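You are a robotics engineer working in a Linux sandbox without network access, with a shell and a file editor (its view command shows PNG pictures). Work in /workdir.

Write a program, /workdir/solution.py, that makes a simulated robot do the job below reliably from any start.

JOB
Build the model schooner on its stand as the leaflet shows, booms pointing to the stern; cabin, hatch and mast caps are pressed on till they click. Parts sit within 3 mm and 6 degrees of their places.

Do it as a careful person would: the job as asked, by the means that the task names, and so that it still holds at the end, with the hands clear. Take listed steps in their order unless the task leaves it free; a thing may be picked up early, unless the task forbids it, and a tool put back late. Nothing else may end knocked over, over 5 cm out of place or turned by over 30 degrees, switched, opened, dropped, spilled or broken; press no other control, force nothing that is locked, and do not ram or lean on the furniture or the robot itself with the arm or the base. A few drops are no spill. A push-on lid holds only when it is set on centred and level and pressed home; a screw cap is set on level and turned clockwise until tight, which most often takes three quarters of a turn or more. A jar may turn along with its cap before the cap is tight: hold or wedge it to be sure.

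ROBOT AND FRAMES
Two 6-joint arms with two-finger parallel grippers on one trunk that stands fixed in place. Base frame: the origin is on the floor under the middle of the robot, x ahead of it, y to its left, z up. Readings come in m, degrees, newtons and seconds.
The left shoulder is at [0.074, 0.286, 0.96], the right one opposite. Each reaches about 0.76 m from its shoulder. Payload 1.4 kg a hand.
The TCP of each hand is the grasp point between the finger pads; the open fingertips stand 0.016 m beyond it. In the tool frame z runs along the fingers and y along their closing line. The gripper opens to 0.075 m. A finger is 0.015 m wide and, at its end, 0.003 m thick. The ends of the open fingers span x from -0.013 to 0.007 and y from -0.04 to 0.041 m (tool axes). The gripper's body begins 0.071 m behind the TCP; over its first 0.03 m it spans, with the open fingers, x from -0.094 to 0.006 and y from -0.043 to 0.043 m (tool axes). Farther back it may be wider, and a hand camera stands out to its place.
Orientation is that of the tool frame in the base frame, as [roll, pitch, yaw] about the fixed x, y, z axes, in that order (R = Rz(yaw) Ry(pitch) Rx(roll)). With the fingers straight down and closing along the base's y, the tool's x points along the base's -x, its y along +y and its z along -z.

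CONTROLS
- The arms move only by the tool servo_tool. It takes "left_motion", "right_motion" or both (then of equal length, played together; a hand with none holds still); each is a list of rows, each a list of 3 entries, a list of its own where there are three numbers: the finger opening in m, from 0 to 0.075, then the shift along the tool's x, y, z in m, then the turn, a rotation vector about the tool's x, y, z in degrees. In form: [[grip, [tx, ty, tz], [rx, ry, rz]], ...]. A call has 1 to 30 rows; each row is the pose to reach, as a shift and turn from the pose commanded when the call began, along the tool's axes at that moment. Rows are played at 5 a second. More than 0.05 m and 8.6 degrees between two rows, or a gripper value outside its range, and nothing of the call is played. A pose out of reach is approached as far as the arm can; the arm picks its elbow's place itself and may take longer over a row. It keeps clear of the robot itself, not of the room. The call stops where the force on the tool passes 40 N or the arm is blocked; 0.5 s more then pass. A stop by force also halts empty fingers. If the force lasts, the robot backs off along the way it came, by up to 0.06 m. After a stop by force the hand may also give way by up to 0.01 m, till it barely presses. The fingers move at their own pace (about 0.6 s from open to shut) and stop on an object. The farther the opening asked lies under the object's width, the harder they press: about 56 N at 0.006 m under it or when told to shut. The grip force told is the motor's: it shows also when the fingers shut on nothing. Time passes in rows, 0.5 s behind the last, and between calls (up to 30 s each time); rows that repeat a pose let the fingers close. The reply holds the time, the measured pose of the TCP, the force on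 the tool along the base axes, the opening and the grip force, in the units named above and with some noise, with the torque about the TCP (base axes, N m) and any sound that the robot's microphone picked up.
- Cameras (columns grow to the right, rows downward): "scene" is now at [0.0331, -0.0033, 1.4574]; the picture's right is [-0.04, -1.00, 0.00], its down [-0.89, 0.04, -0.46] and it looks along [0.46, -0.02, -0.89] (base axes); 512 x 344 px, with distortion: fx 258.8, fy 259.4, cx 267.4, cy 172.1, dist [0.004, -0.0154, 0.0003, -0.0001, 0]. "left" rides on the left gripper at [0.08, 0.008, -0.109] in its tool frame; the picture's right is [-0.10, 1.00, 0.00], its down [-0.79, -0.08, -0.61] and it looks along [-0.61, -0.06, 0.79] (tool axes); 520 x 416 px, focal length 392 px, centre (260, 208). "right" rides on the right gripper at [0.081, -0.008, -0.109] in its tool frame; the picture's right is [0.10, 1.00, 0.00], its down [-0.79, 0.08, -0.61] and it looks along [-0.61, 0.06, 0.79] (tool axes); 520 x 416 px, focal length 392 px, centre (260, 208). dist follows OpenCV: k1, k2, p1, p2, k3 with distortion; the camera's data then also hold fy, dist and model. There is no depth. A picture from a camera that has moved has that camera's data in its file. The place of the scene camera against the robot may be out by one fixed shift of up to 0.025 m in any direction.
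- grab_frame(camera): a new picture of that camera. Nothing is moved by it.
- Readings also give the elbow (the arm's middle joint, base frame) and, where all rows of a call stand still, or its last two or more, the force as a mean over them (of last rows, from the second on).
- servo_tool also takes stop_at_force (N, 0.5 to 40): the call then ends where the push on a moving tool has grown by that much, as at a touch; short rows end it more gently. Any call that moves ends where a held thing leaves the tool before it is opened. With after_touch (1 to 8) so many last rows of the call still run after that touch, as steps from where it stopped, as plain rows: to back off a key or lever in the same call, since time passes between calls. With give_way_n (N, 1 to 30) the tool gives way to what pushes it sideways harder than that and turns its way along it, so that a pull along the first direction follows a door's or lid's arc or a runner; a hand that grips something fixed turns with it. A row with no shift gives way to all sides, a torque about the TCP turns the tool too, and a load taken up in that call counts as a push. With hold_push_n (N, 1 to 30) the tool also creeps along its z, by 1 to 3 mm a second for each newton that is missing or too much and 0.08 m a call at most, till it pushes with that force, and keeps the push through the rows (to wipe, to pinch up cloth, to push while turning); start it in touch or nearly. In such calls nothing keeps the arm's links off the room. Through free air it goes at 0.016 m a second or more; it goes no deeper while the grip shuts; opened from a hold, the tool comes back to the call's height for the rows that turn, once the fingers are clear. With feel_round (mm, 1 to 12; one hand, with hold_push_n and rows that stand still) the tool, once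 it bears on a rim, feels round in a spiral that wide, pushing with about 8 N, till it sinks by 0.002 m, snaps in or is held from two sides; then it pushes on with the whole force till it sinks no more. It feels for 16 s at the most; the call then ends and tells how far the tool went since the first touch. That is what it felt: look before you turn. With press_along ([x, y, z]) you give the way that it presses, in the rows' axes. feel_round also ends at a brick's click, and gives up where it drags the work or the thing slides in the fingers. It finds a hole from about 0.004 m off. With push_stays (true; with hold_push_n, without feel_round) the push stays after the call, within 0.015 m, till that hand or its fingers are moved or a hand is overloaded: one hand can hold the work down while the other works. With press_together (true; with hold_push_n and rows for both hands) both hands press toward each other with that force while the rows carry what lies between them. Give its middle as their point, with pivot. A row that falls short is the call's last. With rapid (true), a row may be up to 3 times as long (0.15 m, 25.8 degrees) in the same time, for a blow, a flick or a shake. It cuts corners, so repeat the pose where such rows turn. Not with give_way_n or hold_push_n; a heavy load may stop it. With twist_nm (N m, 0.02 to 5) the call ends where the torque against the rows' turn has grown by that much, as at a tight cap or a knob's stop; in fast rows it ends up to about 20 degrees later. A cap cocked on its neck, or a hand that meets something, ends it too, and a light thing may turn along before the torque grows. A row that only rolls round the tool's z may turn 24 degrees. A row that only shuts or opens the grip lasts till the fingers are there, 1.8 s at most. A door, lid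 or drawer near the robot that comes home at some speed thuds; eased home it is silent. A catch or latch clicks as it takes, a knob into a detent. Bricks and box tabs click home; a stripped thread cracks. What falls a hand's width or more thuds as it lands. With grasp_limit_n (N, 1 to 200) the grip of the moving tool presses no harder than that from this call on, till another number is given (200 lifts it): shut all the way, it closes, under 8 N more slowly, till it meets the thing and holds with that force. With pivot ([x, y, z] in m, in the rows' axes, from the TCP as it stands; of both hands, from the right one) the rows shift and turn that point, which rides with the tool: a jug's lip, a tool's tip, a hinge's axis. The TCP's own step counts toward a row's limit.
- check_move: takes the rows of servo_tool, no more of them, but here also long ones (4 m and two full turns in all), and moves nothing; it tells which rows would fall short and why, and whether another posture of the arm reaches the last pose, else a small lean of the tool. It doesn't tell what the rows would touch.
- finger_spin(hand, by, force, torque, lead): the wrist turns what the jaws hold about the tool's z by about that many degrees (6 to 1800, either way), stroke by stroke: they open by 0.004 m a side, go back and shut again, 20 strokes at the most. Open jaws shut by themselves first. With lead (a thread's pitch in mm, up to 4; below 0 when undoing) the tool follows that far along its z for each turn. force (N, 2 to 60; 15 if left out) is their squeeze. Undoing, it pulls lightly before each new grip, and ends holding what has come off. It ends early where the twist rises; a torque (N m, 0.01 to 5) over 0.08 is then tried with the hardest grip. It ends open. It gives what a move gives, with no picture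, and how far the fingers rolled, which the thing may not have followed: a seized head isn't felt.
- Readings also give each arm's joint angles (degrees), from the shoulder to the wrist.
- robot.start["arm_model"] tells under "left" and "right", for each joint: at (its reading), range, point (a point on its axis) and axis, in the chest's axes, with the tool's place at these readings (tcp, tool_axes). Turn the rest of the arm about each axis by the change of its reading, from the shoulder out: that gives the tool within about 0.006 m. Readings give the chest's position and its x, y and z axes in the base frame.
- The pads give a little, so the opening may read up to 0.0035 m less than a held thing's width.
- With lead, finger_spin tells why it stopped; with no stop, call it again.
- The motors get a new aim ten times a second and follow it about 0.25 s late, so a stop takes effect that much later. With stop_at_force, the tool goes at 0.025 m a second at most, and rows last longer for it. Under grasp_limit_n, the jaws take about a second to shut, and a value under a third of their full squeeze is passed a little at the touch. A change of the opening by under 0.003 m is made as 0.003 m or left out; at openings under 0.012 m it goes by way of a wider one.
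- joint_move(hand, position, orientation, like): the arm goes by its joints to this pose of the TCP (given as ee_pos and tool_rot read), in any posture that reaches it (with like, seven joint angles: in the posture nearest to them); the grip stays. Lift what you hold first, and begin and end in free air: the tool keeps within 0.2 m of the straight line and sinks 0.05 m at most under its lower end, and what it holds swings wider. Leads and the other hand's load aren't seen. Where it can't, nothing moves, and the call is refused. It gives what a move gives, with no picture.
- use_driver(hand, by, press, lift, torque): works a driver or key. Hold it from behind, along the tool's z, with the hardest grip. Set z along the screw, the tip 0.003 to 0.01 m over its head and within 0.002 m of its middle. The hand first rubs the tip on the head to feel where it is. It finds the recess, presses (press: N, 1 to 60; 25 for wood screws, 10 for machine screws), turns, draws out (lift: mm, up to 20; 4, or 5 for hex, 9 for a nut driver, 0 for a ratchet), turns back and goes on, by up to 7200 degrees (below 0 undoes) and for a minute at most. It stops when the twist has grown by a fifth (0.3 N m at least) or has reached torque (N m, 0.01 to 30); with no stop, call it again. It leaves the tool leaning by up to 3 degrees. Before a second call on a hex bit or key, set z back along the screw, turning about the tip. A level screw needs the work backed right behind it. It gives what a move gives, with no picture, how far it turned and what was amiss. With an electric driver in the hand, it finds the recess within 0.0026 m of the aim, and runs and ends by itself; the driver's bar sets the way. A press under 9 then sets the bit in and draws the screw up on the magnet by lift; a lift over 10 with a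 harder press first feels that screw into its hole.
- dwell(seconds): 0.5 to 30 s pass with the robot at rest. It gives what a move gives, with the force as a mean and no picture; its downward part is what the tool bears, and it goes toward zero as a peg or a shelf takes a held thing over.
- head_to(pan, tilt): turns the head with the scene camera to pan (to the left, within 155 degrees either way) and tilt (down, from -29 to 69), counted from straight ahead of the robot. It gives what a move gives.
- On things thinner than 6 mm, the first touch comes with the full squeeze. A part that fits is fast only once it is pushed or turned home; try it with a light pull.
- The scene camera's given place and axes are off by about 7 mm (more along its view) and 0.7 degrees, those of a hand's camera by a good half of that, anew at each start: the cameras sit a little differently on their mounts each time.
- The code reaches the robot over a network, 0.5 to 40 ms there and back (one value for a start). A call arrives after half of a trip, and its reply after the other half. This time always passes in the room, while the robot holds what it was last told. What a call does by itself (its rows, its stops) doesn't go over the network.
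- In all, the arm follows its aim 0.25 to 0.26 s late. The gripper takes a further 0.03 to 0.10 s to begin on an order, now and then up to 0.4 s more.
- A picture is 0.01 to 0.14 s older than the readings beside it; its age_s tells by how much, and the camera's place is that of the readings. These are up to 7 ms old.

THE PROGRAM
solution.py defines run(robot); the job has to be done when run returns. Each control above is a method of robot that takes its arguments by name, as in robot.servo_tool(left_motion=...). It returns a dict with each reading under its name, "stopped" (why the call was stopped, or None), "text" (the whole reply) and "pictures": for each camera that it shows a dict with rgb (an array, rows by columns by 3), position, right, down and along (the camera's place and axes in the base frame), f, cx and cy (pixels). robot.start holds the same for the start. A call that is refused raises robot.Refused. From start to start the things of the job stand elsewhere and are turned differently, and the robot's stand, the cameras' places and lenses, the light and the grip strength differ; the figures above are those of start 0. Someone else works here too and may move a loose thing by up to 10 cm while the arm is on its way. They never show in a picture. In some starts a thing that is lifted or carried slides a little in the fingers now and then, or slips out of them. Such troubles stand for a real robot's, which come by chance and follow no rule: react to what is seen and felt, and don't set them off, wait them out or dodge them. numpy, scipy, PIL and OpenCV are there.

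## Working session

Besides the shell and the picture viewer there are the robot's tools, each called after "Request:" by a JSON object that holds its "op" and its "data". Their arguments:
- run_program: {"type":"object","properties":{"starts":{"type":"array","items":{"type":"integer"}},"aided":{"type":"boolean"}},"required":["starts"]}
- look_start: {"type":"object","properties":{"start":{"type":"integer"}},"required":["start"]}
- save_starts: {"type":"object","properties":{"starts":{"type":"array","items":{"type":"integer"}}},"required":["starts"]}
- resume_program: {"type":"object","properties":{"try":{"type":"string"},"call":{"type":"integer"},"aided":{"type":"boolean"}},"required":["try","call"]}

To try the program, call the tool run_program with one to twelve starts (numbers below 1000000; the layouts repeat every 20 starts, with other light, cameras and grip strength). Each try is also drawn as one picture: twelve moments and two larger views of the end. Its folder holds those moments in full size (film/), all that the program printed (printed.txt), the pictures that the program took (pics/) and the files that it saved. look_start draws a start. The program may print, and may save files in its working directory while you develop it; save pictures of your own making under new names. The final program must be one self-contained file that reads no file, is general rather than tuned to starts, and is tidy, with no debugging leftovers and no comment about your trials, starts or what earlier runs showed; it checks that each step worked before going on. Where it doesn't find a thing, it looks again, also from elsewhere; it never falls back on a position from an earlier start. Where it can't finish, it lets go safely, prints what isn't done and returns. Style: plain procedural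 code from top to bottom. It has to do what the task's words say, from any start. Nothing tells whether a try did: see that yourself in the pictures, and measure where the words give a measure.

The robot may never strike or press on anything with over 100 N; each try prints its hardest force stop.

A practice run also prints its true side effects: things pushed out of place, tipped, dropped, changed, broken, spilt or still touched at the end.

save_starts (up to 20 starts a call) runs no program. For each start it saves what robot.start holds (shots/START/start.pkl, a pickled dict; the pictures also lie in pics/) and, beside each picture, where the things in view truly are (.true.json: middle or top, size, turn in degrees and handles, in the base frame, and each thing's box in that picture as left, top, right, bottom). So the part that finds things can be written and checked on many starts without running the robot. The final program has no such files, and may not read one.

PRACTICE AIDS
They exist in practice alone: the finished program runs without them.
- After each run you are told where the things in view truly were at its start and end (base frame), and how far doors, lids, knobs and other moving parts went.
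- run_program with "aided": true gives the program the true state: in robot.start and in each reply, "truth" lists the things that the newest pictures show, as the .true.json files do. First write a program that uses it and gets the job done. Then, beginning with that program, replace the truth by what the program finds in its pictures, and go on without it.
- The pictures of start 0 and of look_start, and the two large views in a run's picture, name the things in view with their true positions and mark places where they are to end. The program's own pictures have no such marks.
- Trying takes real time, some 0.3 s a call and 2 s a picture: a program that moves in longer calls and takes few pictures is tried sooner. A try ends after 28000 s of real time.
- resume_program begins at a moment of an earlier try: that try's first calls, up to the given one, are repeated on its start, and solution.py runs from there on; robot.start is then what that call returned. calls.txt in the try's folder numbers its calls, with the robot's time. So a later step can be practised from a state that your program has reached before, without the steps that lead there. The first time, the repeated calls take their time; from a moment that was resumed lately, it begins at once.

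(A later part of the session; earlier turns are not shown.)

```bash
cd /workdir && cat src/c_arm.py src/d_vision.py
```

```text
# ---------------------------------------------------------------- the arms

HANDS = ("left", "right")
SIDE = {"left": 1, "right": -1}
OTHER = {"left": "right", "right": "left"}
SHOULDERS = {hand: frame((0.06, 0.3 * SIDE[hand], 0.96)) for hand in HANDS}
UPPER_ARM, FOREARM, WRIST = 0.264, (0.245, 0, 0.06), 0.074
JOINTS = [((0, 0, 0), Z), ((0.02, 0, 0), Y), ((0, 0, UPPER_ARM), Y), (FOREARM, Y), ((WRIST, 0, 0), Z), ((0, 0, 0), X)]
FLANGE = frame((0.1664, 0, -0.044), turn(Y * 90 * DEG))
LOWEST, HIGHEST = np.array([[-100, -70, -62, -84, -84, -114], [100, 110, 80, 84, 84, 114]]) * DEG
LEVERS = np.array([0.55, 0.55, 0.45, 0.27, 0.2, 0.12])
MASSES = [(1, 1.47, (0, 0, 0.132)), (2, 0.98, (0.122, 0, 0.03)), (3, 0.87, (0.066, 0, 0)), (5, 0.8, (0.075, 0, -0.012))]
STIFFNESS = np.array([80, 80, 80, 10, 10, 10])  # newton metres per radian
FRICTION = np.array([[0.16, 0.17, 0.08, 0.12, 0.34, 0.18],  # how far a joint trails its aim, in degrees
                     [0, 0.048, 0.035, 0.1, 0.1, 0]]) * DEG  # and how much more for each newton metre that it bears
PARKED = np.array([0, -25, 5, 35, 0, 0]) * DEG
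DOWN = turn(Y * np.pi)
OPEN = 0.075


def camera_mount(hand):
    along = unit((-0.61, -0.0598 * SIDE[hand], 0.79))
    right = unit(np.cross(np.cross(along, (-0.0975 * SIDE[hand], 0.9952, 0)), along))
    return frame((0.08, 0.008 * SIDE[hand], -0.109), np.array([right, np.cross(along, right), along]).T)


def link_poses(base, q):
    """The poses of the six links and of the tool."""
    poses = [base]
    for (offset, axis), angle in zip(JOINTS, q):
        poses.append(poses[-1] @ frame(offset, turn(axis * angle)))
    return [*poses[1:], poses[-1] @ FLANGE]


def joints_for(base, tool):
    """The joint angles for a pose of the tool, or for many; beyond its reach the arm is stretched toward it."""
    x, y, z, _ = np.moveaxis(inverse(base) @ tool @ inverse(FLANGE), (-2, -1), (0, 1))
    yaw = np.arctan2(y[3], x[3])
    ahead, aside = np.cos(yaw) * x + np.sin(yaw) * y, np.cos(yaw) * y - np.sin(yaw) * x
    pitch = np.arctan2(-z[0], ahead[0])
    out, up = ahead[3] - JOINTS[1][0][0] - WRIST * np.cos(pitch), z[3] + WRIST * np.sin(pitch)
    length = math.hypot(*FOREARM)
    bend = np.arccos(np.clip((out ** 2 + up ** 2 - UPPER_ARM ** 2 - length ** 2) / (2 * UPPER_ARM * length), -1, 1))
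    shoulder = np.arctan2(out, up) - np.arctan2(length * np.sin(bend), UPPER_ARM + length * np.cos(bend))
    elbow = bend - math.atan2(FOREARM[0], FOREARM[2])
    return np.stack([yaw, shoulder, elbow, wrap(pitch - shoulder - elbow),
                     np.arctan2(aside[0], np.hypot(aside[1], aside[2])), np.arctan2(-aside[2], aside[1])], -1)


def joint_effects(q):
    """How each joint nudges the tool, and the weight that each joint bears."""
    poses = link_poses(np.eye(4), q)
    axes = np.array([pose[:3, :3] @ axis for pose, (_, axis) in zip(poses, JOINTS)])
    points = np.array([pose[:3, 3] for pose in poses[:6]])
    torques = sum((np.arange(6) <= link) * (np.cross(carry(poses[link], centre) - points, -9.81 * mass * Z) * axes).sum(1)
                  for link, mass, centre in MASSES)
    return np.vstack([np.cross(axes, poses[6][:3, 3] - points).T, axes.T]), torques


def finger_bodies(side, opening=0.0):
    levels = [(16, -5, 0, 0, 2.7), (-11, -32, 0, 1.2, 7.6), (-47, -70, 3, 6, 22.6), (-64, -94, 4, 6, 25)]
    sections = [np.array([(7, front, z), (7, outer, z), (heel, back, z), (heel, outer, z)]) + Y * opening / 2
                for z, heel, front, back, outer in levels]
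    return [(np.vstack(pair) * (1, side, 1), "black") for pair in zip(sections, sections[1:])]


def block(xs, ys, zs, step=15):
    return make_shape([(box(xs, ys, zs), "black")], step=step)


FINGERS = {side: make_shape(finger_bodies(side), step=5) for side in (1, -1)}
OPEN_FINGERS = make_shape(finger_bodies(1, OPEN / MM) + finger_bodies(-1, OPEN / MM), creases=False)
OPEN_FINGERS.shares *= OPEN_FINGERS.points[:, 2] > -44 * MM
PALM = block((-94, 9), (-45, 45), (-100, -62))
MOTOR = block((-82, -6), (-38, 38), (-200, -100))
CAMERA_STALK = {hand: block((0, 101), (8 * SIDE[hand] - 15, 8 * SIDE[hand] + 15), (-138, -99)) for hand in HANDS}
LINKS = {1: block((-35, 35), (-45, 45), (0, 300), 30), 2: block((-35, 280), (-42, 42), (0, 95), 30),
         3: block((-35, 108), (-45, 45), (-38, 85), 30)}
PLATFORM = (block((-200, 164), (-424, 424), (800, 867), 12), np.eye(4))


def gripper(tool, opening):
    """The fingers and the palm of a hand, as (shape, pose) pairs."""
    return [(FINGERS[side], tool @ frame(Y * side * opening / 2)) for side in (1, -1)] + [(PALM, tool)]


# ---------------------------------------------------------------- fitting shapes to pictures

def make_view(picture):
    """A picture without distortion; its pose and what blocks its sight are set by the caller."""
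    rgb, focal, centre = picture["rgb"], picture["f"], np.array([picture["cx"], picture["cy"]]) - 0.5
    if "dist" in picture:
        old = np.array([[focal, 0, centre[0]], [0, picture["fy"], centre[1]], [0, 0, 1]])
        new = np.array([[focal, 0, centre[0]], [0, focal, centre[1]], [0, 0, 1]])
        rgb = cv2.undistort(rgb, old, np.asarray(picture["dist"], float), None, new)
    axes = Rotation.from_matrix(np.array([picture["right"], picture["down"], picture["along"]]).T).as_matrix()
    return Record(rgb=rgb, image=cv2.GaussianBlur(rgb.astype(np.float32), (0, 0), 0.6), focal=focal, centre=centre,
                  size=np.array(rgb.shape[1::-1]), pose=frame(picture["position"], axes), blockers=[], fields={})


def project(view, points):
    local = (np.asarray(points) - view.pose[:3, 3]) @ view.pose[:3, :3]
    return local[..., :2] / np.maximum(local[..., 2:], 1e-3) * view.focal + view.centre


def on_level(view, pixels, height):
    """Where the rays through these pixels meet the level plane at that height."""
    flat = (np.asarray(pixels, float) - view.centre) / view.focal
    rays = np.concatenate([flat, np.ones_like(flat[..., :1])], -1) @ view.pose[:3, :3].T
    return view.pose[:3, 3] + rays * (height - view.pose[2, 3]) / np.minimum(rays[..., 2:], -1e-3)


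def pixels_at(image, pixels):
    pixels = np.asarray(pixels, np.float32)
    return cv2.remap(image, pixels[..., 0], pixels[..., 1], cv2.INTER_LINEAR, borderMode=cv2.BORDER_REPLICATE)


def in_the_way(view, points):
    """The blockers that may come between the camera and these points."""
    if not view.blockers or not len(points):
        return []
    middle, eye = points.mean(0), view.pose[:3, 3]
    centres = np.array([pose[:3, :3] @ shape.centre + pose[:3, 3] for shape, pose in view.blockers]) - eye
    along = np.clip(centres @ (middle - eye) / norm(middle - eye) ** 2, 0, 1)
    aside = np.linalg.norm(centres - along[:, None] * (middle - eye), axis=1) - np.linalg.norm(points - middle, axis=1).max()
    return [blocker for blocker, distance in zip(view.blockers, aside) if distance < blocker[0].radius + 0.01]


def in_sight(view, points):
    """Which points show in the view; lying on a blocker doesn't hide them."""
    pixels, rays = project(view, points), view.pose[:3, 3] - points
    seen = ((pixels > 3) & (pixels < view.size - 4)).all(1)
    points = points + rays * 2.2 * MM / np.linalg.norm(rays, axis=1, keepdims=True)
    for shape, pose in in_the_way(view, points[seen]):
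        if seen.any():
            back = inverse(pose)
            seen[seen] = ~hidden_by(shape, carry(back, points[seen]), carry(back, view.pose[:3, 3]), 0.5 * MM)
    return seen


def visible_edges(shape, pose, view):
    """Edge points of the shape that the view shows: their indices, pixels and picture normals."""
    eye = carry(inverse(pose), view.pose[:3, 3])
    rays = eye - shape.points
    rays /= np.linalg.norm(rays, axis=1, keepdims=True)
    first, second = (rays * shape.first).sum(1), (rays * shape.second).sum(1)
    outline = (first > 0) != (second > 0)
    index = np.flatnonzero(outline | ((shape.kinds > 0) & (first > 0.12) & (second > 0.12)))
    index = index[in_sight(view, carry(pose, shape.points[index]))]
    index = index[~hidden_by(shape, shape.points[index], eye, -0.15 * MM)]
    pixels = project(view, carry(pose, shape.points[index]))
    along = project(view, carry(pose, shape.points[index] + shape.tangents[index] * MM)) - pixels
    length = np.linalg.norm(along, axis=1, keepdims=True) + 1e-9
    depth = np.linalg.norm(eye - shape.points[index], axis=1)
    weights = shape.shares[index] * np.minimum(1, length[:, 0] * depth / (view.focal * MM))
    weights *= np.where(outline[index] | (shape.kinds[index] == 2), 1, 0.5)
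    return Record(index=index, pixels=pixels, normals=along[:, ::-1] * (1, -1) / length, weights=weights)


def edge_profiles(view, edges, reach):
    """Edge strength, 0 to 1, across each edge point from -reach to reach pixels in half pixels."""
    offsets = np.arange(-2 * reach - 2, 2 * reach + 3) / 2
    across = edges.pixels[:, None] + offsets[:, None] * edges.normals[:, None]
    along = (edges.normals[:, ::-1] * (1, -1))[:, None] * 1.3
    left, middle, right = (pixels_at(view.image, across + k * along) for k in (-1, 0, 1))
    colours = (left + middle + right) / 3
    level = np.sqrt(colours[:, 2:-2].mean(2) + 15)
    normal = np.linalg.norm(colours[:, 4:] - colours[:, :-4], axis=2)
    lengthwise = np.linalg.norm(right - left, axis=2)[:, 2:-2]
    return np.maximum(normal - 0.35 * lengthwise, 0) / level


def edge_candidates(view, edges, reach):
    """Up to three likely places of each edge along its normal, with their strengths."""
    strength = edge_profiles(view, edges, reach)
    low, middle, high = strength[:, :-2], strength[:, 1:-1], strength[:, 2:]
    peaks = np.where((middle >= low) & (middle > high), middle, 0)
    best = np.argsort(-peaks, axis=1)[:, :3]
    low, middle, high, peaks = (np.take_along_axis(a, best, 1) for a in (low, middle, high, peaks))
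    fraction = np.clip((low - high) / np.minimum(2 * (low - 2 * middle + high), -1e-6), -0.5, 0.5)
    relative = np.sqrt(peaks / (peaks[:, :1] + 1e-6))
    return (best + 1 + fraction) / 2 - reach, peaks ** 2 / (peaks ** 2 + 1.0) * relative


def edge_slopes(view, pose, points, normals):
    """How far each edge point moves along its picture normal with each part of a nudge of the pose."""
    arms = points @ pose[:3, :3].T
    local = (arms + pose[:3, 3] - view.pose[:3, 3]) @ view.pose[:3, :3]
    rate = np.column_stack([normals, -(normals * local[:, :2]).sum(1) / local[:, 2]]) * (view.focal / local[:, 2:])
    rate = rate @ view.pose[:3, :3].T
    return np.hstack([rate, np.cross(arms, rate)])


def fit_shape(shape, guess, view, doubt, reaches=(6, 3, 2), start=None):
    """The pose near the guess that lays the shape's edges on those in the view."""
    pose = guess if start is None else start
    prior = np.linalg.inv(doubt)
    fit = Record(pose=pose, support=0.0, count=0.0, information=np.zeros((6, 6)), pull=np.zeros(6))
    for reach in reaches:
        edges = visible_edges(shape, pose, view)
        if edges.weights.sum() < 2:
            break
        places, strengths = edge_candidates(view, edges, reach)
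        points, rows = shape.points[edges.index], np.arange(len(places))
        for width in np.maximum(reach * np.array([0.6, 0.4, 0.3, 0.22]), 0.7):
            gaps = places - ((project(view, carry(pose, points)) - edges.pixels) * edges.normals).sum(1)[:, None]
            votes = strengths / (1 + (gaps / width) ** 2) ** 2
            pick = votes.argmax(1)
            weights = votes[rows, pick] * edges.weights
            fit.count, fit.support = edges.weights.sum(), weights.sum() / edges.weights.sum()
            weights *= 6 / (1 + weights.sum() / 30)
            slopes = edge_slopes(view, pose, points, edges.normals)
            fit.information, fit.pull = slopes.T @ (slopes * weights[:, None]), slopes.T @ (weights * gaps[rows, pick])
            step = np.linalg.solve(fit.information + prior, fit.pull + prior @ step_between(pose, guess))
            fit.pull -= fit.information @ step
            fit.pose = pose = nudged(pose, step)
    return fit


def edge_field(image, blur):
    """For each pixel how strongly an edge runs in which direction, as three numbers."""
    image = cv2.GaussianBlur(image, (0, 0), 0.7 * blur)
    level = np.sqrt(image.mean(2) + 15)[..., None]
    dx, dy = (cv2.Sobel(image, -1, *order) * (blur / 4) / level for order in ((1, 0), (0, 1)))
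    field = np.dstack([(dx * dx).sum(2), (dx * dy).sum(2), (dy * dy).sum(2)])
    return field / (field[..., :1] + field[..., 2:] + 3.0)


def windows(field, reach):
    """The square round each pixel of the field."""
    padded = np.pad(np.atleast_3d(field), ((reach, reach), (reach, reach), (0, 0)))
    return np.lib.stride_tricks.sliding_window_view(padded, (2 * reach + 1,) * 2, axis=(0, 1))


def edge_scores(squares, edges):
    """How much edge is found under these edge points, for each shift of them."""
    (u, v), (a, b) = edges.pixels.round().astype(int).T, edges.normals.T
    return np.tensordot(np.float32([a * a - 0.3, 2 * a * b, b * b - 0.3] * edges.weights).T, squares[v, u], 2)


def peak_of(scores):
    return np.array(np.unravel_index(scores.argmax(), scores.shape)[::-1])


def shift_scores(view, edges, reach):
    """How much of these edges is found in the view, for each shift of them up to that many pixels."""
    blur = max(1, round(reach / 16))
    if (blur, reach) not in view.fields:
        view.fields = {(blur, reach): windows(edge_field(view.image, blur), reach)}
    return edge_scores(view.fields[blur, reach], edges) / (edges.weights.sum() + 4)


PALETTE = {  # logarithms of red over green, of green over blue and of the brightness; how much the saturation varies
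    "black": (0.05, 0.05, 4.5, 0), "red": (0.8, 0.11, 4.74, 0.2), "white": (0.05, 0.09, 5.35, 0),
    "yellow": (0.19, 1.15, 4.96, 0.2), "blue": (-0.28, -0.42, 4.7, 0.25), "green": (-0.42, 0.52, 4.76, 0.2),
    "pale wood": (0.23, 0.46, 4.97, 0.05), "wood": (0.44, 0.55, 4.6, 0.15), "dark wood": (0.41, 0.31, 4.2, 0.15),
    "brass": (0.35, 0.95, 4.7, 0.22), "cloth": (0.07, 0.14, 5.25, 0), "table": (0.22, 0.3, 4.73, 0.05)}


def likeness(pixels, colour):
    """How well these pixels go with a colour in any light, from 0 to 1."""
    red, green, blue = np.moveaxis(np.log(pixels + 12), -1, 0)
    *mean, varies = PALETTE[colour]
    ways = np.array([(0.05, 0.08, -0.42), (varies * mean[0], varies * mean[1], 0)])
    off = np.stack([red - green, green - blue, (red + green + blue) / 3], -1) - mean - 0.5 * ways[0]
    return np.exp(-(off @ np.linalg.inv(np.diag([0.06, 0.07, 0.2]) ** 2 + ways.T @ ways) * off).sum(-1) / 2)


def colour_share(pixels, colour):
    """How sure it is that these pixels have that colour and don't show the table or the tray; sunlight may bleach any colour."""
    own = likeness(pixels, colour)
    share = own / (own + 0.02 + sum(likeness(pixels, other) for other in ("table", "pale wood") if other != colour))
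    return np.float32(np.maximum(share, 0.6 * (pixels[..., :2].min(-1) > 240)))


def visible_skin(shape, pose, view):
    """The pixels of surface points that the view shows, and their colours."""
    eye = carry(inverse(pose), view.pose[:3, 3])
    rays = eye - shape.skin[:, :3]
    facing = (rays * shape.skin[:, 3:6]).sum(1) / np.linalg.norm(rays, axis=1)
    skin = shape.skin[facing > 0.15 + 0.7 * (np.arange(len(rays)) * 0.618 % 1)]
    skin = skin[in_sight(view, carry(pose, skin[:, :3])) & ~hidden_by(shape, skin[:, :3], eye, -0.15 * MM)]
    return project(view, carry(pose, skin[:, :3])), np.array([solid.colour for solid in shape.solids])[skin[:, 6].astype(int)]


def rate(fit, shape, view):
    """Gives a fit a score for how well its edges and colours suit the view, and a merit for how much of it they explain."""
    pixels, colours = visible_skin(shape, fit.pose, view)
    coloured = sum(colour_share(pixels_at(view.image, pixels[colours == colour][None]), colour).sum() for colour in set(colours))
    fit.score = fit.support * fit.count / (fit.count + 4) + 0.4 * coloured / max(len(pixels), 1)
    fit.merit = (fit.support - 0.25) * fit.count + 0.3 * (coloured - 0.4 * len(pixels))
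    return fit
```

```bash
cd /workdir && cat src/e_world.py
```

```text
# ---------------------------------------------------------------- what is known: one Kalman filter over all poses

world = Record()
ARM_ERRORS = np.array([[1.5, 1.5, 1.5, 4, 2.5, 2.5],  # joint offsets in degrees
                       [0.01, 0.05, 0.1, 0.8, 1.5, 2],  # flex in degrees per newton metre
                       [0.03, 0.03, 0.02, 0.03, 0.03, 0.03],  # backlash
                       [0.08, 0.08, 0.08, 0.14, 0.14, 0.14]]) * DEG  # a rest that drifts with the posture
USUAL_ERRORS = np.array([[0, 0, 0, -1, 0, 0], [0, 0.03, 0.03, 0.5, 0.9, 0.6], [-0.148, -0.055, -0.02, 0, -0.04, -0.035], [0] * 6]) * DEG


def add_node(name, local, doubt, parent=None, **more):
    """A pose that rides on its parent's; the filter holds its error as a nudge along the parent's axes."""
    slots = len(world.covariance) + np.arange(len(doubt))
    world.covariance = block_diag(world.covariance, doubt)
    world.nodes.append(Record(name=name, local=local, parent=parent, slots=slots, effect=np.eye(6), **more))
    return world.nodes[-1]


def pose_of(node):
    return np.eye(4) if node is None else pose_of(node.parent) @ node.local


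def slopes_of(node, point):
    """How the filter's unknowns nudge the node about this point, along the base axes."""
    slopes = np.zeros((6, len(world.covariance)))
    while node is not None:
        above = pose_of(node.parent)
        slopes[:, node.slots] = lever(point - carry(above, node.local[:3, 3])) @ both(above[:3, :3]) @ node.effect
        node = node.parent
    return slopes


def doubt_between(node, reference, point):
    slopes = slopes_of(node, point) - slopes_of(reference, point)
    return slopes @ world.covariance @ slopes.T


def learn(node, reference, information, pull):
    """Takes in a measurement of the node against the reference: its information and its pull on the node."""
    point = pose_of(node)[:3, 3]
    slopes = slopes_of(node, point) - slopes_of(reference, point)
    shared = world.covariance @ slopes.T
    gain = shared @ np.linalg.inv(np.eye(6) + information @ slopes @ shared)
    change = gain @ pull
    world.covariance -= gain @ information @ shared.T
    world.covariance = (world.covariance + world.covariance.T) / 2
    for each in world.nodes:
        if each.name in HANDS:
            each.errors += change[each.slots].reshape(4, 6)
            update_arm(each)
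        else:
            each.local = nudged(each.local, change[each.slots])


def attach(node, parent):
    """From now on the node rides on this parent."""
    pose, above = pose_of(node), pose_of(parent)
    change = np.eye(len(world.covariance))
    change[node.slots] = both(above[:3, :3].T) @ (slopes_of(node, pose[:3, 3]) - slopes_of(parent, pose[:3, 3]))
    world.covariance = change @ world.covariance @ change.T
    node.parent, node.local = parent, inverse(above) @ pose


def loosen(node, doubt, about=None):
    """Allows for an unknown nudge of the node, given along the axes and about the origin of a pose."""
    about = pose_of(node) if about is None else about
    into = both(pose_of(node.parent)[:3, :3].T) @ lever(pose_of(node)[:3, 3] - about[:3, 3]) @ both(about[:3, :3])
    world.covariance[np.ix_(node.slots, node.slots)] += into @ doubt @ into.T


def reset(node, parent, local, doubt):
    world.covariance[node.slots, :] = world.covariance[:, node.slots] = 0
    world.covariance[np.ix_(node.slots, node.slots)] = doubt
    node.parent, node.local = parent, local


def error_terms(arm, q):
    return np.array([np.ones(6), joint_effects(q)[1], np.where(arm.forward, 1, -1), np.ones(6)])


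def update_arm(arm):
    """The true joint angles and tool pose that follow from the arm's reading."""
    arm.q = arm.reading + (arm.errors * arm.terms).sum(0)
    arm.local = link_poses(np.eye(4), arm.q)[6]


def note_reading(arm, tool):
    reading = joints_for(SHOULDERS[arm.name], tool)
    moved, arm.reading = norm(reading - arm.reading), reading
    kept, drift = np.exp(-moved / (30 * DEG)) * (0.95 if moved > 0.3 * DEG else 1), arm.slots[18:]
    arm.errors[3] *= kept
    world.covariance[drift, :] *= kept
    world.covariance[:, drift] *= kept
    world.covariance[drift, drift] += (1 - kept ** 2) * ARM_ERRORS[3] ** 2
    arm.terms = error_terms(arm, reading)
    update_arm(arm)
    arm.effect = np.tile(joint_effects(arm.q)[0], 4) * arm.terms.ravel()


def read_tool(reply, hand):
    return frame(reply[hand + "_ee_pos"], Rotation.from_euler("xyz", reply[hand + "_tool_rot"], degrees=True).as_matrix())


def note_reply(reply):
    for hand, arm in world.arms.items():
        note_reading(arm, read_tool(reply, hand))
        arm.width = reply[hand + "_width"]
    return reply


def begin(robot):
    vars(world).update(robot=robot, covariance=np.zeros((0, 0)), nodes=[], things=[], lost=[], arms={}, fitted={},
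                       fixtures={"platform": PLATFORM}, head=None, clicks=0, random=np.random.default_rng(1))
    for hand in HANDS:
        tool = read_tool(robot.start, hand)
        base = add_node("shoulder", shifted(SHOULDERS[hand], (-0.013, 0, 0.004)), spread(14, 0.15))
        arm = add_node(hand, np.eye(4), np.diag(ARM_ERRORS.ravel() ** 2), base, errors=USUAL_ERRORS.copy(),
                       reading=joints_for(SHOULDERS[hand], tool), command=tool, opening=OPEN, synced=False,
                       forward=np.ones(6, bool), trim=np.zeros(6), trims=0)
        arm.camera = add_node("camera", camera_mount(hand), spread((3, 3, 4), 0.4), arm, casts=[],
                              given=inverse(tool) @ make_view(robot.start["pictures"][hand]).pose)
        world.arms[hand] = arm
    note_reply(robot.start)


def add_thing(name, local, doubt, parent=None, socket=None):
    """A thing of the kit; its socket is the hole or pin that it is in or on, and misses counts the views that lacked it."""
    world.things.append(add_node(name, local, doubt, parent, shape=SHAPES[name], socket=socket, misses=0,
                                 confirmed=False, clicked=False))
    return world.things[-1]


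def forget(thing):
    world.lost.append(Record(name=thing.name, shape=thing.shape, local=pose_of(thing), parent=None))
    world.things = [other for other in world.things if not rides_on(other, thing)]
    world.fitted = {seat: part for seat, part in world.fitted.items() if part in world.things}


def named(name):
    return [thing for thing in world.things if thing.name == name]


def rides_on(node, other):
    return node is not None and (node is other or rides_on(node.parent, other))


def middle_of(thing):
    return carry(pose_of(thing), thing.shape.centre)


def arm_bodies(arm, q=None, opening=None):
    """An arm's bodies as (shape, pose) pairs: fingers, palm, motor, links and camera."""
    poses = link_poses(arm.parent.local, arm.q if q is None else q)
    return (gripper(poses[6], arm.width if opening is None else opening) + [(MOTOR, poses[6])]
            + [(shape, poses[link]) for link, shape in LINKS.items()] + [(CAMERA_STALK[arm.name], poses[6])])


def placed(things):
    return [(thing.shape, pose_of(thing)) for thing in things]


def snapshot():
    return world.covariance.copy(), [(node, node.local, vars(node).get("errors", np.zeros(0)).copy()) for node in world.nodes]


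def restore(saved):
    world.covariance = saved[0].copy()
    for node, local, errors in saved[1]:
        node.local = local
        if node.name in HANDS:
            node.errors = errors.copy()
            update_arm(node)


# ---------------------------------------------------------------- looking

FIT_NOISE = spread(0.08, 0.06)


def aim_view(view, without=()):
    """Gives the view its present pose and all that may block its sight."""
    view.pose = pose_of(view.camera)
    view.robot = [body for arm in world.arms.values() for body in arm_bodies(arm)[:3 if view.camera is arm.camera else None]]
    view.blockers = view.robot + placed(thing for thing in world.things if thing not in without)
    return view


def balance(view):
    """Takes the camera's colour cast out of a view; it is learnt from the bare table."""
    places = box(np.linspace(0.25, 0.6, 15), np.linspace(-0.45, 0.45, 40), [TABLE])
    pixels = project(view, places[in_sight(view, places)])
    if len(pixels) > 50 and len(view.camera.casts) < 7:
        view.camera.casts.append(np.median(-np.diff(np.log(pixels_at(view.image, pixels[None])[0] + 12)), 0) - PALETTE["table"][:2])
    red, blue = np.median(view.camera.casts, 0).clip(-0.12, 0.12) if view.camera.casts else (0, 0)
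    view.image = (view.image + 12) * np.exp(np.float32([-red, 0, blue])) - 12
    return view


def take_picture(arm):
    view = make_view(world.robot.grab_frame(camera=arm.name)["pictures"][arm.name])
    note_reading(arm, view.pose @ inverse(arm.camera.given))
    view.camera = arm.camera
    return balance(aim_view(view))


def scene_picture():
    view = make_view(world.robot.grab_frame(camera="scene")["pictures"]["scene"])
    world.head = view.camera = world.head or add_node("head", view.pose, spread(15, 0.8), casts=[])
    return balance(aim_view(view))


def evidence(fit, pose, noise):
    """A fit's information and its pull on this pose, weakened by an error that the fit can't know of."""
    damping = np.linalg.inv(np.eye(6) + fit.information @ noise)
    return damping @ fit.information, damping @ (fit.pull + fit.information @ step_between(pose, fit.pose))


def slid(view, pose, shape, pixels):
    """The pose shifted by that many pixels in the picture."""
    distance = (carry(pose, shape.centre) - view.pose[:3, 3]) @ view.pose[:3, 2]
    return shifted(pose, view.pose[:3, :2] @ pixels * distance / view.focal)


def search_starts(view, shape, pose, root, edges, moves, reach):
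    """Poses to start a fit from: stepped along the doubt that changes the outline most, then slid to suit the picture."""
    shifts = np.linalg.lstsq(edges.normals, moves, rcond=0.05)[0]
    _, sizes, modes = np.linalg.svd((moves - edges.normals @ shifts) / len(moves) ** 0.5, full_matrices=False)
    pixels = np.dstack(np.meshgrid(*[np.arange(-reach, reach + 1)] * 2))
    unlikely = (pixels @ np.linalg.inv(shifts @ shifts.T + 4 * np.eye(2)) * pixels).sum(2)
    count, found = min(int(sizes[0]), 7), []
    for amount in np.arange(-count, count + 1) * 2.5 / max(count, 1):
        turned = nudged(pose, root @ modes[0] * amount)
        turned = slid(view, turned, shape, -shifts @ modes[0] * amount)
        scores = shift_scores(view, visible_edges(shape, turned, view), reach) - 0.004 * (unlikely + amount ** 2)
        found.append((scores.max(), amount, slid(view, turned, shape, peak_of(scores) - reach)))
    return [start for _, _, start in sorted(found, reverse=True)[:3]]


def measure(view, thing):
    """Fits a thing where it is expected. Returns the fit, or None where too little of it is in sight."""
    aim_view(view, [thing])
    shape, pose = thing.shape, pose_of(thing)
    edges = visible_edges(shape, pose, view)
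    if edges.weights.sum() < 10:
        return None
    doubt = doubt_between(thing, view.camera, pose[:3, 3]) + FIT_NOISE
    root = np.linalg.cholesky(doubt)
    moves = edge_slopes(view, pose, shape.points[edges.index], edges.normals) @ root
    reach = int(min(3 * np.linalg.norm(moves, axis=1).max() + 2, 80))
    starts = [pose] + (search_starts(view, shape, pose, root, edges, moves, reach) if reach > 7 else [])
    fits = [rate(fit_shape(shape, pose, view, doubt, (min(reach, 6), 3, 2) if reach > 3 else (3, 2), start), shape, view) for start in starts]
    for fit in fits:
        fit.surprise = norm(np.linalg.solve(root, step_between(pose, fit.pose))) ** 2
    fit = max(fits, key=lambda fit: fit.score - 0.004 * fit.surprise)
    fit.good = fit.surprise < 40 and fit.support > 0.22 and fit.score > np.interp(reach, (5, 25), (0.4, 0.6 + 4 / (fit.count + 10)))
    if fit.good:
        learn(thing, view.camera, *evidence(fit, pose, FIT_NOISE))
    return fit


def measure_all(view, things):
    """Measures these things, the plainest first. An unsure camera tries several to begin with and keeps the best outcome."""
    amounts = {thing: visible_edges(thing.shape, pose_of(thing), aim_view(view, [thing])).weights.sum() for thing in things}
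    order = [thing for thing in sorted(amounts, key=amounts.get, reverse=True) if amounts[thing] >= 10]
    unsure = [thing for thing in order if np.trace(doubt_between(thing, view.camera, middle_of(thing))[:3, :3]) > 0.008 ** 2]
    before, outcomes = snapshot(), []
    for first in unsure[:4] or order[:1]:
        restore(before)
        fits = {thing: measure(view, thing) for thing in sorted(order, key=lambda thing: thing is not first)}
        fits = {thing: fit for thing, fit in fits.items() if fit}
        outcomes.append((sum(fit.score * fit.count for fit in fits.values() if fit.good), len(outcomes), fits, snapshot()))
    _, _, fits, after = max(outcomes, default=(0, 0, {}, before))
    restore(after)
    return fits


def mean_score(fits):
    return sum(fit.score * fit.count for fit in fits.values()) / max(1, sum(fit.count for fit in fits.values()))


def study(view, *slips):
    """Measures all that a view shows. A slip, (thing, doubt, about), is taken to have happened only if that suits the picture better."""
    groups = [[thing for thing in world.things if rides_on(thing, slip[0]) and not any(rides_on(thing, later[0]) for later in slips[k + 1:])]
              for k, slip in enumerate(slips)]
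    view.fits = measure_all(view, [thing for thing in world.things if not any(thing in group for group in groups)])
    for slip, group in zip(slips, groups):
        before = snapshot()
        fits, after = measure_all(view, group), snapshot()
        restore(before)
        loosen(*slip)
        wider = measure_all(view, group)
        amount = sum(fit.count for fit in wider.values() if fit.good)
        if amount and mean_score(wider) > mean_score(fits) + 0.04 + 1.5 / amount:
            log("  slipped", slip[0].name, round(mean_score(fits), 2), round(mean_score(wider), 2), step_between(dict((n, l) for n, l, _ in after[1])[slip[0]], slip[0].local) * (1000, 1000, 1000, 57, 57, 57))  #D
            fits = wider
        else:
            restore(after)
        view.fits |= fits
    for thing, fit in view.fits.items():
        thing.misses = 0 if fit.good else thing.misses + (fit.count > 20 and fit.score < 0.4)
    return aim_view(view)


def look(arm, *slips):
    return study(take_picture(arm), *slips)


def shows(view, thing):
    return thing in view.fits and bool(view.fits[thing].good)


def calibrate_mount(arm):
    """Finds the camera's place on its hand from the outline of the open fingers."""
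    view, tool = take_picture(arm), pose_of(arm)
    view.blockers = [(PALM, tool)]
    shift = peak_of(shift_scores(view, visible_edges(OPEN_FINGERS, tool, view), 30)) - 30
    start = shifted(tool, view.pose[:3, :2] @ shift * 0.14 / view.focal)
    fit = fit_shape(OPEN_FINGERS, tool, view, doubt_between(arm, arm.camera, tool[:3, 3]), (10, 6, 3, 2, 2), start)
    log("  mount", arm.name, round(fit.support, 2))  #D
    if fit.support > 0.4:
        learn(arm, arm.camera, *evidence(fit, tool, FIT_NOISE))
    return fit.support > 0.4
```

```bash
cd /workdir && cat src/f_motion.py
```

```text
# ---------------------------------------------------------------- moving

RUN_UP = np.array([0.35, 0.6, 0.6, 0.8, 0.9, 0.8]) * DEG


def leeway(arm, q):
    """How far each joint is from its limit; the wrist also has to stay ahead of the shoulder."""
    reading, upper, lower = q - arm.errors[0], q[..., 1:2], q[..., 1:2] + q[..., 2:3]
    out = UPPER_ARM * np.sin(upper) + FOREARM[0] * np.cos(lower) + FOREARM[2] * np.sin(lower)
    return np.where(out > 0.08, np.minimum(reading - LOWEST, HIGHEST - reading), -1)


def reach(arm, tool):
    """The joint angles for this pose of the tool, or None."""
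    q = joints_for(arm.parent.local, tool)
    return q if leeway(arm, q).min() > 0 else None


def joints_or_trouble(arm, tool):
    q = reach(arm, tool)
    if q is None:
        raise Trouble("out of the %s arm's reach" % arm.name)
    return q


def tool_at(arm, q):
    return link_poses(arm.parent.local, q)[6]


def load_of(arm):
    return next((thing for thing in world.things if thing.parent is arm), None)


def other_arm(arm):
    return world.arms[OTHER[arm.name]]


def obstacles_for(arm, without=(), other_at=None):
    """All that this arm has to keep clear of, with the other arm where it is or in the given posture."""
    things = [thing for thing in world.things if not any(rides_on(thing, other) for other in (arm, *without))]
    return boxed([(placed(things), 0), (world.fixtures.values(), 0.004), (arm_bodies(other_arm(arm), other_at), 0.025)])


def boxed(groups):
    """Obstacles from groups of bodies, each group with a distance to keep on top."""
    bodies = [body for group, _ in groups for body in group]
    clouds = [carry(pose, shape.cloud) for shape, pose in bodies]
    return Record(bodies=bodies, clouds=clouds, pads=np.array([pad for group, pad in groups for _ in group]),
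                  low=np.array([cloud.min(0) for cloud in clouds]), high=np.array([cloud.max(0) for cloud in clouds]))


def gap(bodies, obstacles, enough=0.05, floor=TABLE, hopeless=-3 * MM):
    """The least distance of these bodies from the table and the obstacles, up to what is enough."""
    least = enough
    for shape, pose in bodies:
        corners = carry(pose, shape.corners)
        low, high = corners.min(0), corners.max(0)
        least = min(least, low[2] - floor)
        apart = np.maximum(obstacles.low - high, low - obstacles.high).max(1) - obstacles.pads
        for k in np.flatnonzero(apart < least):
            if least < hopeless:
                return least
            (other, other_pose), cloud, pad = obstacles.bodies[k], obstacles.clouds[k], obstacles.pads[k]
            near = cloud[(np.maximum(low - cloud, cloud - high) < max(least, 0) + pad).all(1)]
            if len(near):
                least = min(least, clearance(shape, (near - pose[:3, 3]) @ pose[:3, :3]).min() - pad)
            least = min(least, clearance(other, carry(inverse(other_pose) @ pose, shape.cloud)).min() - pad)
    return least


def moving_bodies(arm, q, opening=None):
    """The bodies of the arm and of its load at these joint angles."""
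    bodies = arm_bodies(arm, q, opening)
    return bodies + [(thing.shape, bodies[2][1] @ thing.local) for thing in world.things if thing.parent is arm]


def span(one, two):
    return np.linalg.norm((one - two) * LEVERS, axis=-1)


def within_limits(arm, q):
    return np.clip(q, LOWEST + arm.errors[0] + DEG, HIGHEST + arm.errors[0] - DEG)


def tightened(corners, is_free):
    """The way with its needless corners left out and the others drawn in."""
    rest, corners = corners[1:], corners[:1]
    while rest:
        skip = next((n for n in range(len(rest) - 1, 0, -1) if is_free(corners[-1], rest[n])), 0)
        corners, rest = corners + [rest[skip]], rest[skip + 1:]
    for share, k in itertools.product((0.6, 0.35, 0.2), range(1, len(corners) - 1)):
        before, corner, after = corners[k - 1:k + 2]
        chord = before + (after - before) * span(before, corner) / (span(before, corner) + span(corner, after))
        nearer = corner + share * (chord - corner)
        if is_free(before, nearer) and is_free(nearer, after):
            corners[k] = nearer
    return corners


def find_way(arm, goal):
    """Corner postures of a free way to the goal: two trees of postures grow from its ends till they meet."""
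    obstacles, start, opening = obstacles_for(arm), arm.q, max(arm.opening, arm.width)
    limits = np.minimum(np.minimum(leeway(arm, start), leeway(arm, goal)), 0) - 1e-9
    ends = [(gap(moving_bodies(arm, end, opening), obstacles, hopeless=-1) - 2 * MM, end) for end in (start, goal)]

    def advance(a, b, margin):
        done, last = 0.0, a
        while done < span(a, b):
            q = a + (b - a) * done / span(a, b)
            needed = min(margin, *(room + 8 * margin * span(q, end) for room, end in ends))
            spare = gap(moving_bodies(arm, q, opening), obstacles, needed + 0.04, hopeless=needed) - needed
            if spare < 0 or (leeway(arm, q) < limits).any():
                return last
            done, last = done + 0.6 * spare + 0.005, q
        return b

    def grow(tree, toward, margin):
        branch = tree[span(np.array([branch[-1] for branch in tree]), toward).argmin()]
        tip = advance(branch[-1], toward, margin)
        if tip is toward or span(tip, branch[-1]) > 0.01:
            tree.append(branch + [tip if tip is toward else 0.8 * tip + 0.2 * branch[-1]])
        return tip is toward

    for margin, rounds in ((0.022, 80), (0.013, 200), (0.005, 500)):
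        trees = [[start]], [[goal]]
        for k in range(rounds):
            near, far = trees[k % 2], trees[1 - k % 2]
            if k < 11:
                aim = joints_for(arm.parent.local, shifted(tool_at(arm, near[0][0]), Z * 0.04 * ((k + 1) // 2)))
            else:
                tip = near[world.random.integers(len(near))][-1]
                aim = tip + world.random.uniform() * (PARKED - tip) * (0, 1, 1, 0.5, 0.5, 0) * (k % 3 > 0)
                aim = aim + world.random.normal(size=6) * world.random.uniform(0.02, 0.16) / np.sqrt(LEVERS)
            count = len(near)
            if k:
                grow(near, within_limits(arm, aim), margin)
            if (len(near) > count or not k) and grow(far, near[-1][-1], margin):
                if margin < 0.01: log("  hard way", margin, k)  #D
                return tightened(trees[0][-1] + trees[1][-1][-2::-1], lambda a, b: advance(a, b, margin) is b)
    log("no way", [round(room * 1000) for room, _ in ends], start / DEG, goal / DEG)  #D
    raise Trouble("no free way for the %s arm" % arm.name)


def note_loss(thing):
    """A held thing has left the fingers: it has slid home if it was on a pin or in a hole, else it has to be found again."""
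    if thing.socket:
        attach(thing, thing.socket.parent)
        thing.local, thing.misses = frame(thing.socket.local[:3, 3], thing.local[:3, :3]), 2
        loosen(thing, spread(1, (1, 1, 5)))
    else:
        forget(thing)


def send(arm, aims):
    """Plays these poses, given as the robot reads them, as rows."""
    for first in range(0, len(aims), 30):
        rows = [inverse(arm.command) @ aim for aim in aims[first:first + 30]]
        rows = [[arm.opening, row[:3, 3].tolist(), (turn_of(row[:3, :3]) / DEG).tolist()] for row in rows]
        reply = note_reply(world.robot.servo_tool(**{arm.name + "_motion": rows}))
        arm.command = aims[first:first + 30][-1]
        world.clicks += any(sound in str(reply.get("heard")) for sound in ("click", "snap"))
        if reply.get("heard"): log("  heard", reply["heard"])  #D
        if "out of reach" in reply["text"]:
            log("  short row", arm.q / DEG)  #D
            arm.synced = False
        if reply["stopped"]:
            arm.command, arm.synced = read_tool(reply, arm.name), False
            for load in filter(None, map(load_of, world.arms.values())) if "left the tool" in reply["stopped"] else ():
                note_loss(load)
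            raise Trouble("the %s arm was stopped: %s" % (arm.name, reply["stopped"]))


def aim_for(arm, q, push):
    """What to ask of the joints so that they rest at q: ahead of it by their friction, by the load and by a push of the tool."""
    effects, torques = joint_effects(q)
    load, point = load_of(arm), Z * 0.016
    if load:
        point, push = carry(load.local, load.shape.centre), push + Z * sum(solid.weight for solid in load.shape.solids)
    extra = effects.T @ np.concatenate([push, np.cross(tool_at(arm, q)[:3, :3] @ point, push)])
    lead = np.where(arm.forward, 1, -1) * (FRICTION[0] + FRICTION[1] * abs(torques)) + arm.trim
    lead += extra * (1 / STIFFNESS + np.maximum(arm.errors[1], 0) * (norm(push) > 4))
    return np.clip(q - (arm.errors * error_terms(arm, q)).sum(0) + lead, LOWEST, HIGHEST)


def play(arm, path, pushes=(0, 0, 0)):
    """Follows a path of true joint angles, with a push for all of it or for each posture."""
    aims, last, asked = [], arm.q, joints_for(SHOULDERS[arm.name], arm.command)
    for q, push in zip(path, np.broadcast_to(pushes, (len(path), 3))):
        back = np.where(arm.forward, last - q, q - last) * LEVERS
        arm.forward, last = arm.forward ^ (back > 0.45 * MM), np.where((back < 0) | (back > 0.45 * MM), q, last)
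        aim = aim_for(arm, q, push)
        step = joint_effects(aim)[0] @ (aim - asked)
        count = math.ceil(max(norm(step[:3]) / 0.042, norm(step[3:]) / (7.2 * DEG), 1))
        aims += [link_poses(SHOULDERS[arm.name], each)[6] for each in np.linspace(asked, aim, count + 1)[1:]]
        asked = aim
    send(arm, aims)


def note_trim(arm, q):
    """Learns from where a slow move through free air has ended how the aim has to be trimmed."""
    arm.trim = np.clip(arm.trim + (q - arm.q) / (1.4 + 0.6 * arm.trims), -3 * DEG, 3 * DEG)
    arm.trims = min(arm.trims + 1, 3)


def sync(arm):
    """Makes the robot's commanded pose known again, by a move of the joints to where the arm is."""
    aim = link_poses(SHOULDERS[arm.name], aim_for(arm, arm.q, np.zeros(3)))[6]
    angles = Rotation.from_matrix(aim[:3, :3]).as_euler("xyz", degrees=True)
    try:
        note_reply(world.robot.joint_move(hand=arm.name, position=aim[:3, 3].tolist(), orientation=angles.tolist()))
        arm.command, arm.synced = aim, True
    except world.robot.Refused:
        log("  sync refused")  #D
        arm.synced = False


def travel(arm, goal):
    """Goes to a posture by a free way; the other arm is parked if it is in the way."""
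    other = boxed([(arm_bodies(other_arm(arm)), 0.025)])
    if goal is not PARKED and not load_of(other_arm(arm)):
        if min(gap(moving_bodies(arm, q), other, floor=0) for q in np.linspace(goal, arm.q, 5)[:-1]) < 0.02:
            park(other_arm(arm))
    arm.trim, arm.trims = np.zeros(6), 0
    if not arm.synced:
        sync(arm)
    corners, path = find_way(arm, goal), []
    for a, b in zip(corners, corners[1:]):
        tools = [tool_at(arm, q) for q in np.linspace(a, b, 6)]
        steps = [step_between(one, two) for one, two in zip(tools, tools[1:])]
        count = math.ceil(5 * max(max(norm(step[:3]) / 0.035, norm(step[3:]) / (6 * DEG)) for step in steps) + 1e-6)
        path += [*np.linspace(a, b, count + 1)[1:], b]
    play(arm, path)
    if span(arm.q, goal) > 0.012:
        play(arm, [goal] * 3)
    if span(arm.q, goal) > 0.03:
        arm.synced = False
        raise Trouble("the %s arm didn't get where it was sent" % arm.name)


def park(arm):
    if abs(arm.q - PARKED).max() > 5 * DEG:
        travel(arm, PARKED)


def glide(arm, goal, pace=0.01, push=(0, 0, 0)):
    """Moves the tool straight to the goal, by that far a row. Returns the joint angles that it should end with."""
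    start = pose_of(arm)
    step = step_between(start, goal)
    count = math.ceil(max(norm(step[:3]) / pace, norm(step[3:]) / (4 * DEG), 1))
    path = [joints_for(arm.parent.local, nudged(start, step * min(1, k / count))) for k in range(1, count + 2)]
    play(arm, path, push)
    return path[-1]


def run_in(arm, goal, back):
    """Comes to the goal from a little way back, so that each joint always runs in from the same side."""
    q = joints_or_trouble(arm, goal)
    run = joints_for(arm.parent.local, shifted(goal, back)) - q
    run = np.maximum(abs(run), RUN_UP) * np.where(run > -0.02 * DEG, 1, -1)
    run *= min(1, *((leeway(arm, q) + 3 * DEG) / abs(run)), 5 * DEG / abs(run).max())
    play(arm, [q + run * share for share in (0.7, 1, 1, 0.6, 0.3, 0.15, 0.06, 0, 0)])
    note_trim(arm, q)


def set_opening(arm, opening):
    arm.opening = opening
    send(arm, [arm.command] * 2)


# ---------------------------------------------------------------- choosing where to look from

def view_postures(arm, target, distance, count, tilt):
    """Postures in which the camera looks past the fingertips at the target, from about that distance."""
    mount = arm.camera.local
    for _ in range(count):
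        yaw, pitch, roll, far, up, side = world.random.uniform(-1, 1, 6)
        axes = turn(Z * yaw * np.pi) @ turn(Y * (pitch + 0.3) * -tilt * DEG) @ turn(X * roll * tilt * 0.7 * DEG) @ DOWN
        sight = mount[:3, :3] @ unit((0.12 * side, -0.2 + 0.1 * up, 1))
        q = reach(arm, frame(target - axes @ (mount[:3, 3] + sight * distance * (1 + 0.12 * far)), axes))
        if q is not None and leeway(arm, q).min() > 3 * DEG:
            yield q


def view_from(arm, q, without=()):
    """What the arm's camera would have before it in this posture."""
    blockers = placed(thing for thing in world.things if not rides_on(thing, arm) and thing not in without)
    own = moving_bodies(arm, q, OPEN)
    return Record(pose=own[2][1] @ arm.camera.local, focal=392, centre=np.array([260, 208]), size=np.array([520, 416]),
                  blockers=blockers + own[:3] + own[8:] + arm_bodies(other_arm(arm)))


def first_free(arm, postures, avoid=()):
    """The first of these postures that leaves the open hand plenty of room, or None."""
    obstacles = [obstacles_for(arm, other_at=None if load_of(other_arm(arm)) else PARKED), boxed([([PLATFORM, *avoid], 0.02)])]
    return next((q for q in postures if all(gap(moving_bodies(arm, q, OPEN), each) > 0.018 for each in obstacles)), None)


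def best_view(arm, things, target, distance, earlier=(), avoid=()):
    """A free posture from which the things show well near the target, from another side than the earlier places, or None."""
    scored = []
    for q in itertools.islice(view_postures(arm, target, distance, 2000, 65), 100):
        amounts = []
        for thing in things:
            view, pose = view_from(arm, q, [thing]), pose_of(thing)
            edges = visible_edges(thing.shape, pose, view)
            amounts.append(edges.weights @ np.exp(-np.linalg.norm(carry(pose, thing.shape.points[edges.index]) - target, axis=1) / 0.06))
        sight = view.pose[:3, 3] - target
        fresh = min([1] + [0.1 + norm(np.cross(unit(sight), unit(place - target))) for place in earlier])
        scored.append((np.prod(amounts) ** (1 / len(things)) * fresh / norm(sight) / (1 + 0.3 * span(q, arm.q)), len(scored), q))
    return first_free(arm, [q for score, _, q in sorted(scored, reverse=True) if score > 0], avoid)


def go_to_see(things, target, distance, earlier=(), avoid=(), arms=None):
    """Brings the camera of an empty hand to where it shows these things. Returns that arm, or None."""
    arms = arms or sorted(world.arms.values(), key=lambda arm: norm(arm.parent.local[:3, 3] - target))
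    for factor, arm in itertools.product((1, 1.35, 1.8), arms):
        posture = None if load_of(arm) else best_view(arm, things, target, distance * factor, earlier, avoid)
        if posture is not None:
            arm.opening = OPEN
            travel(arm, posture)
            return arm
    return None
```

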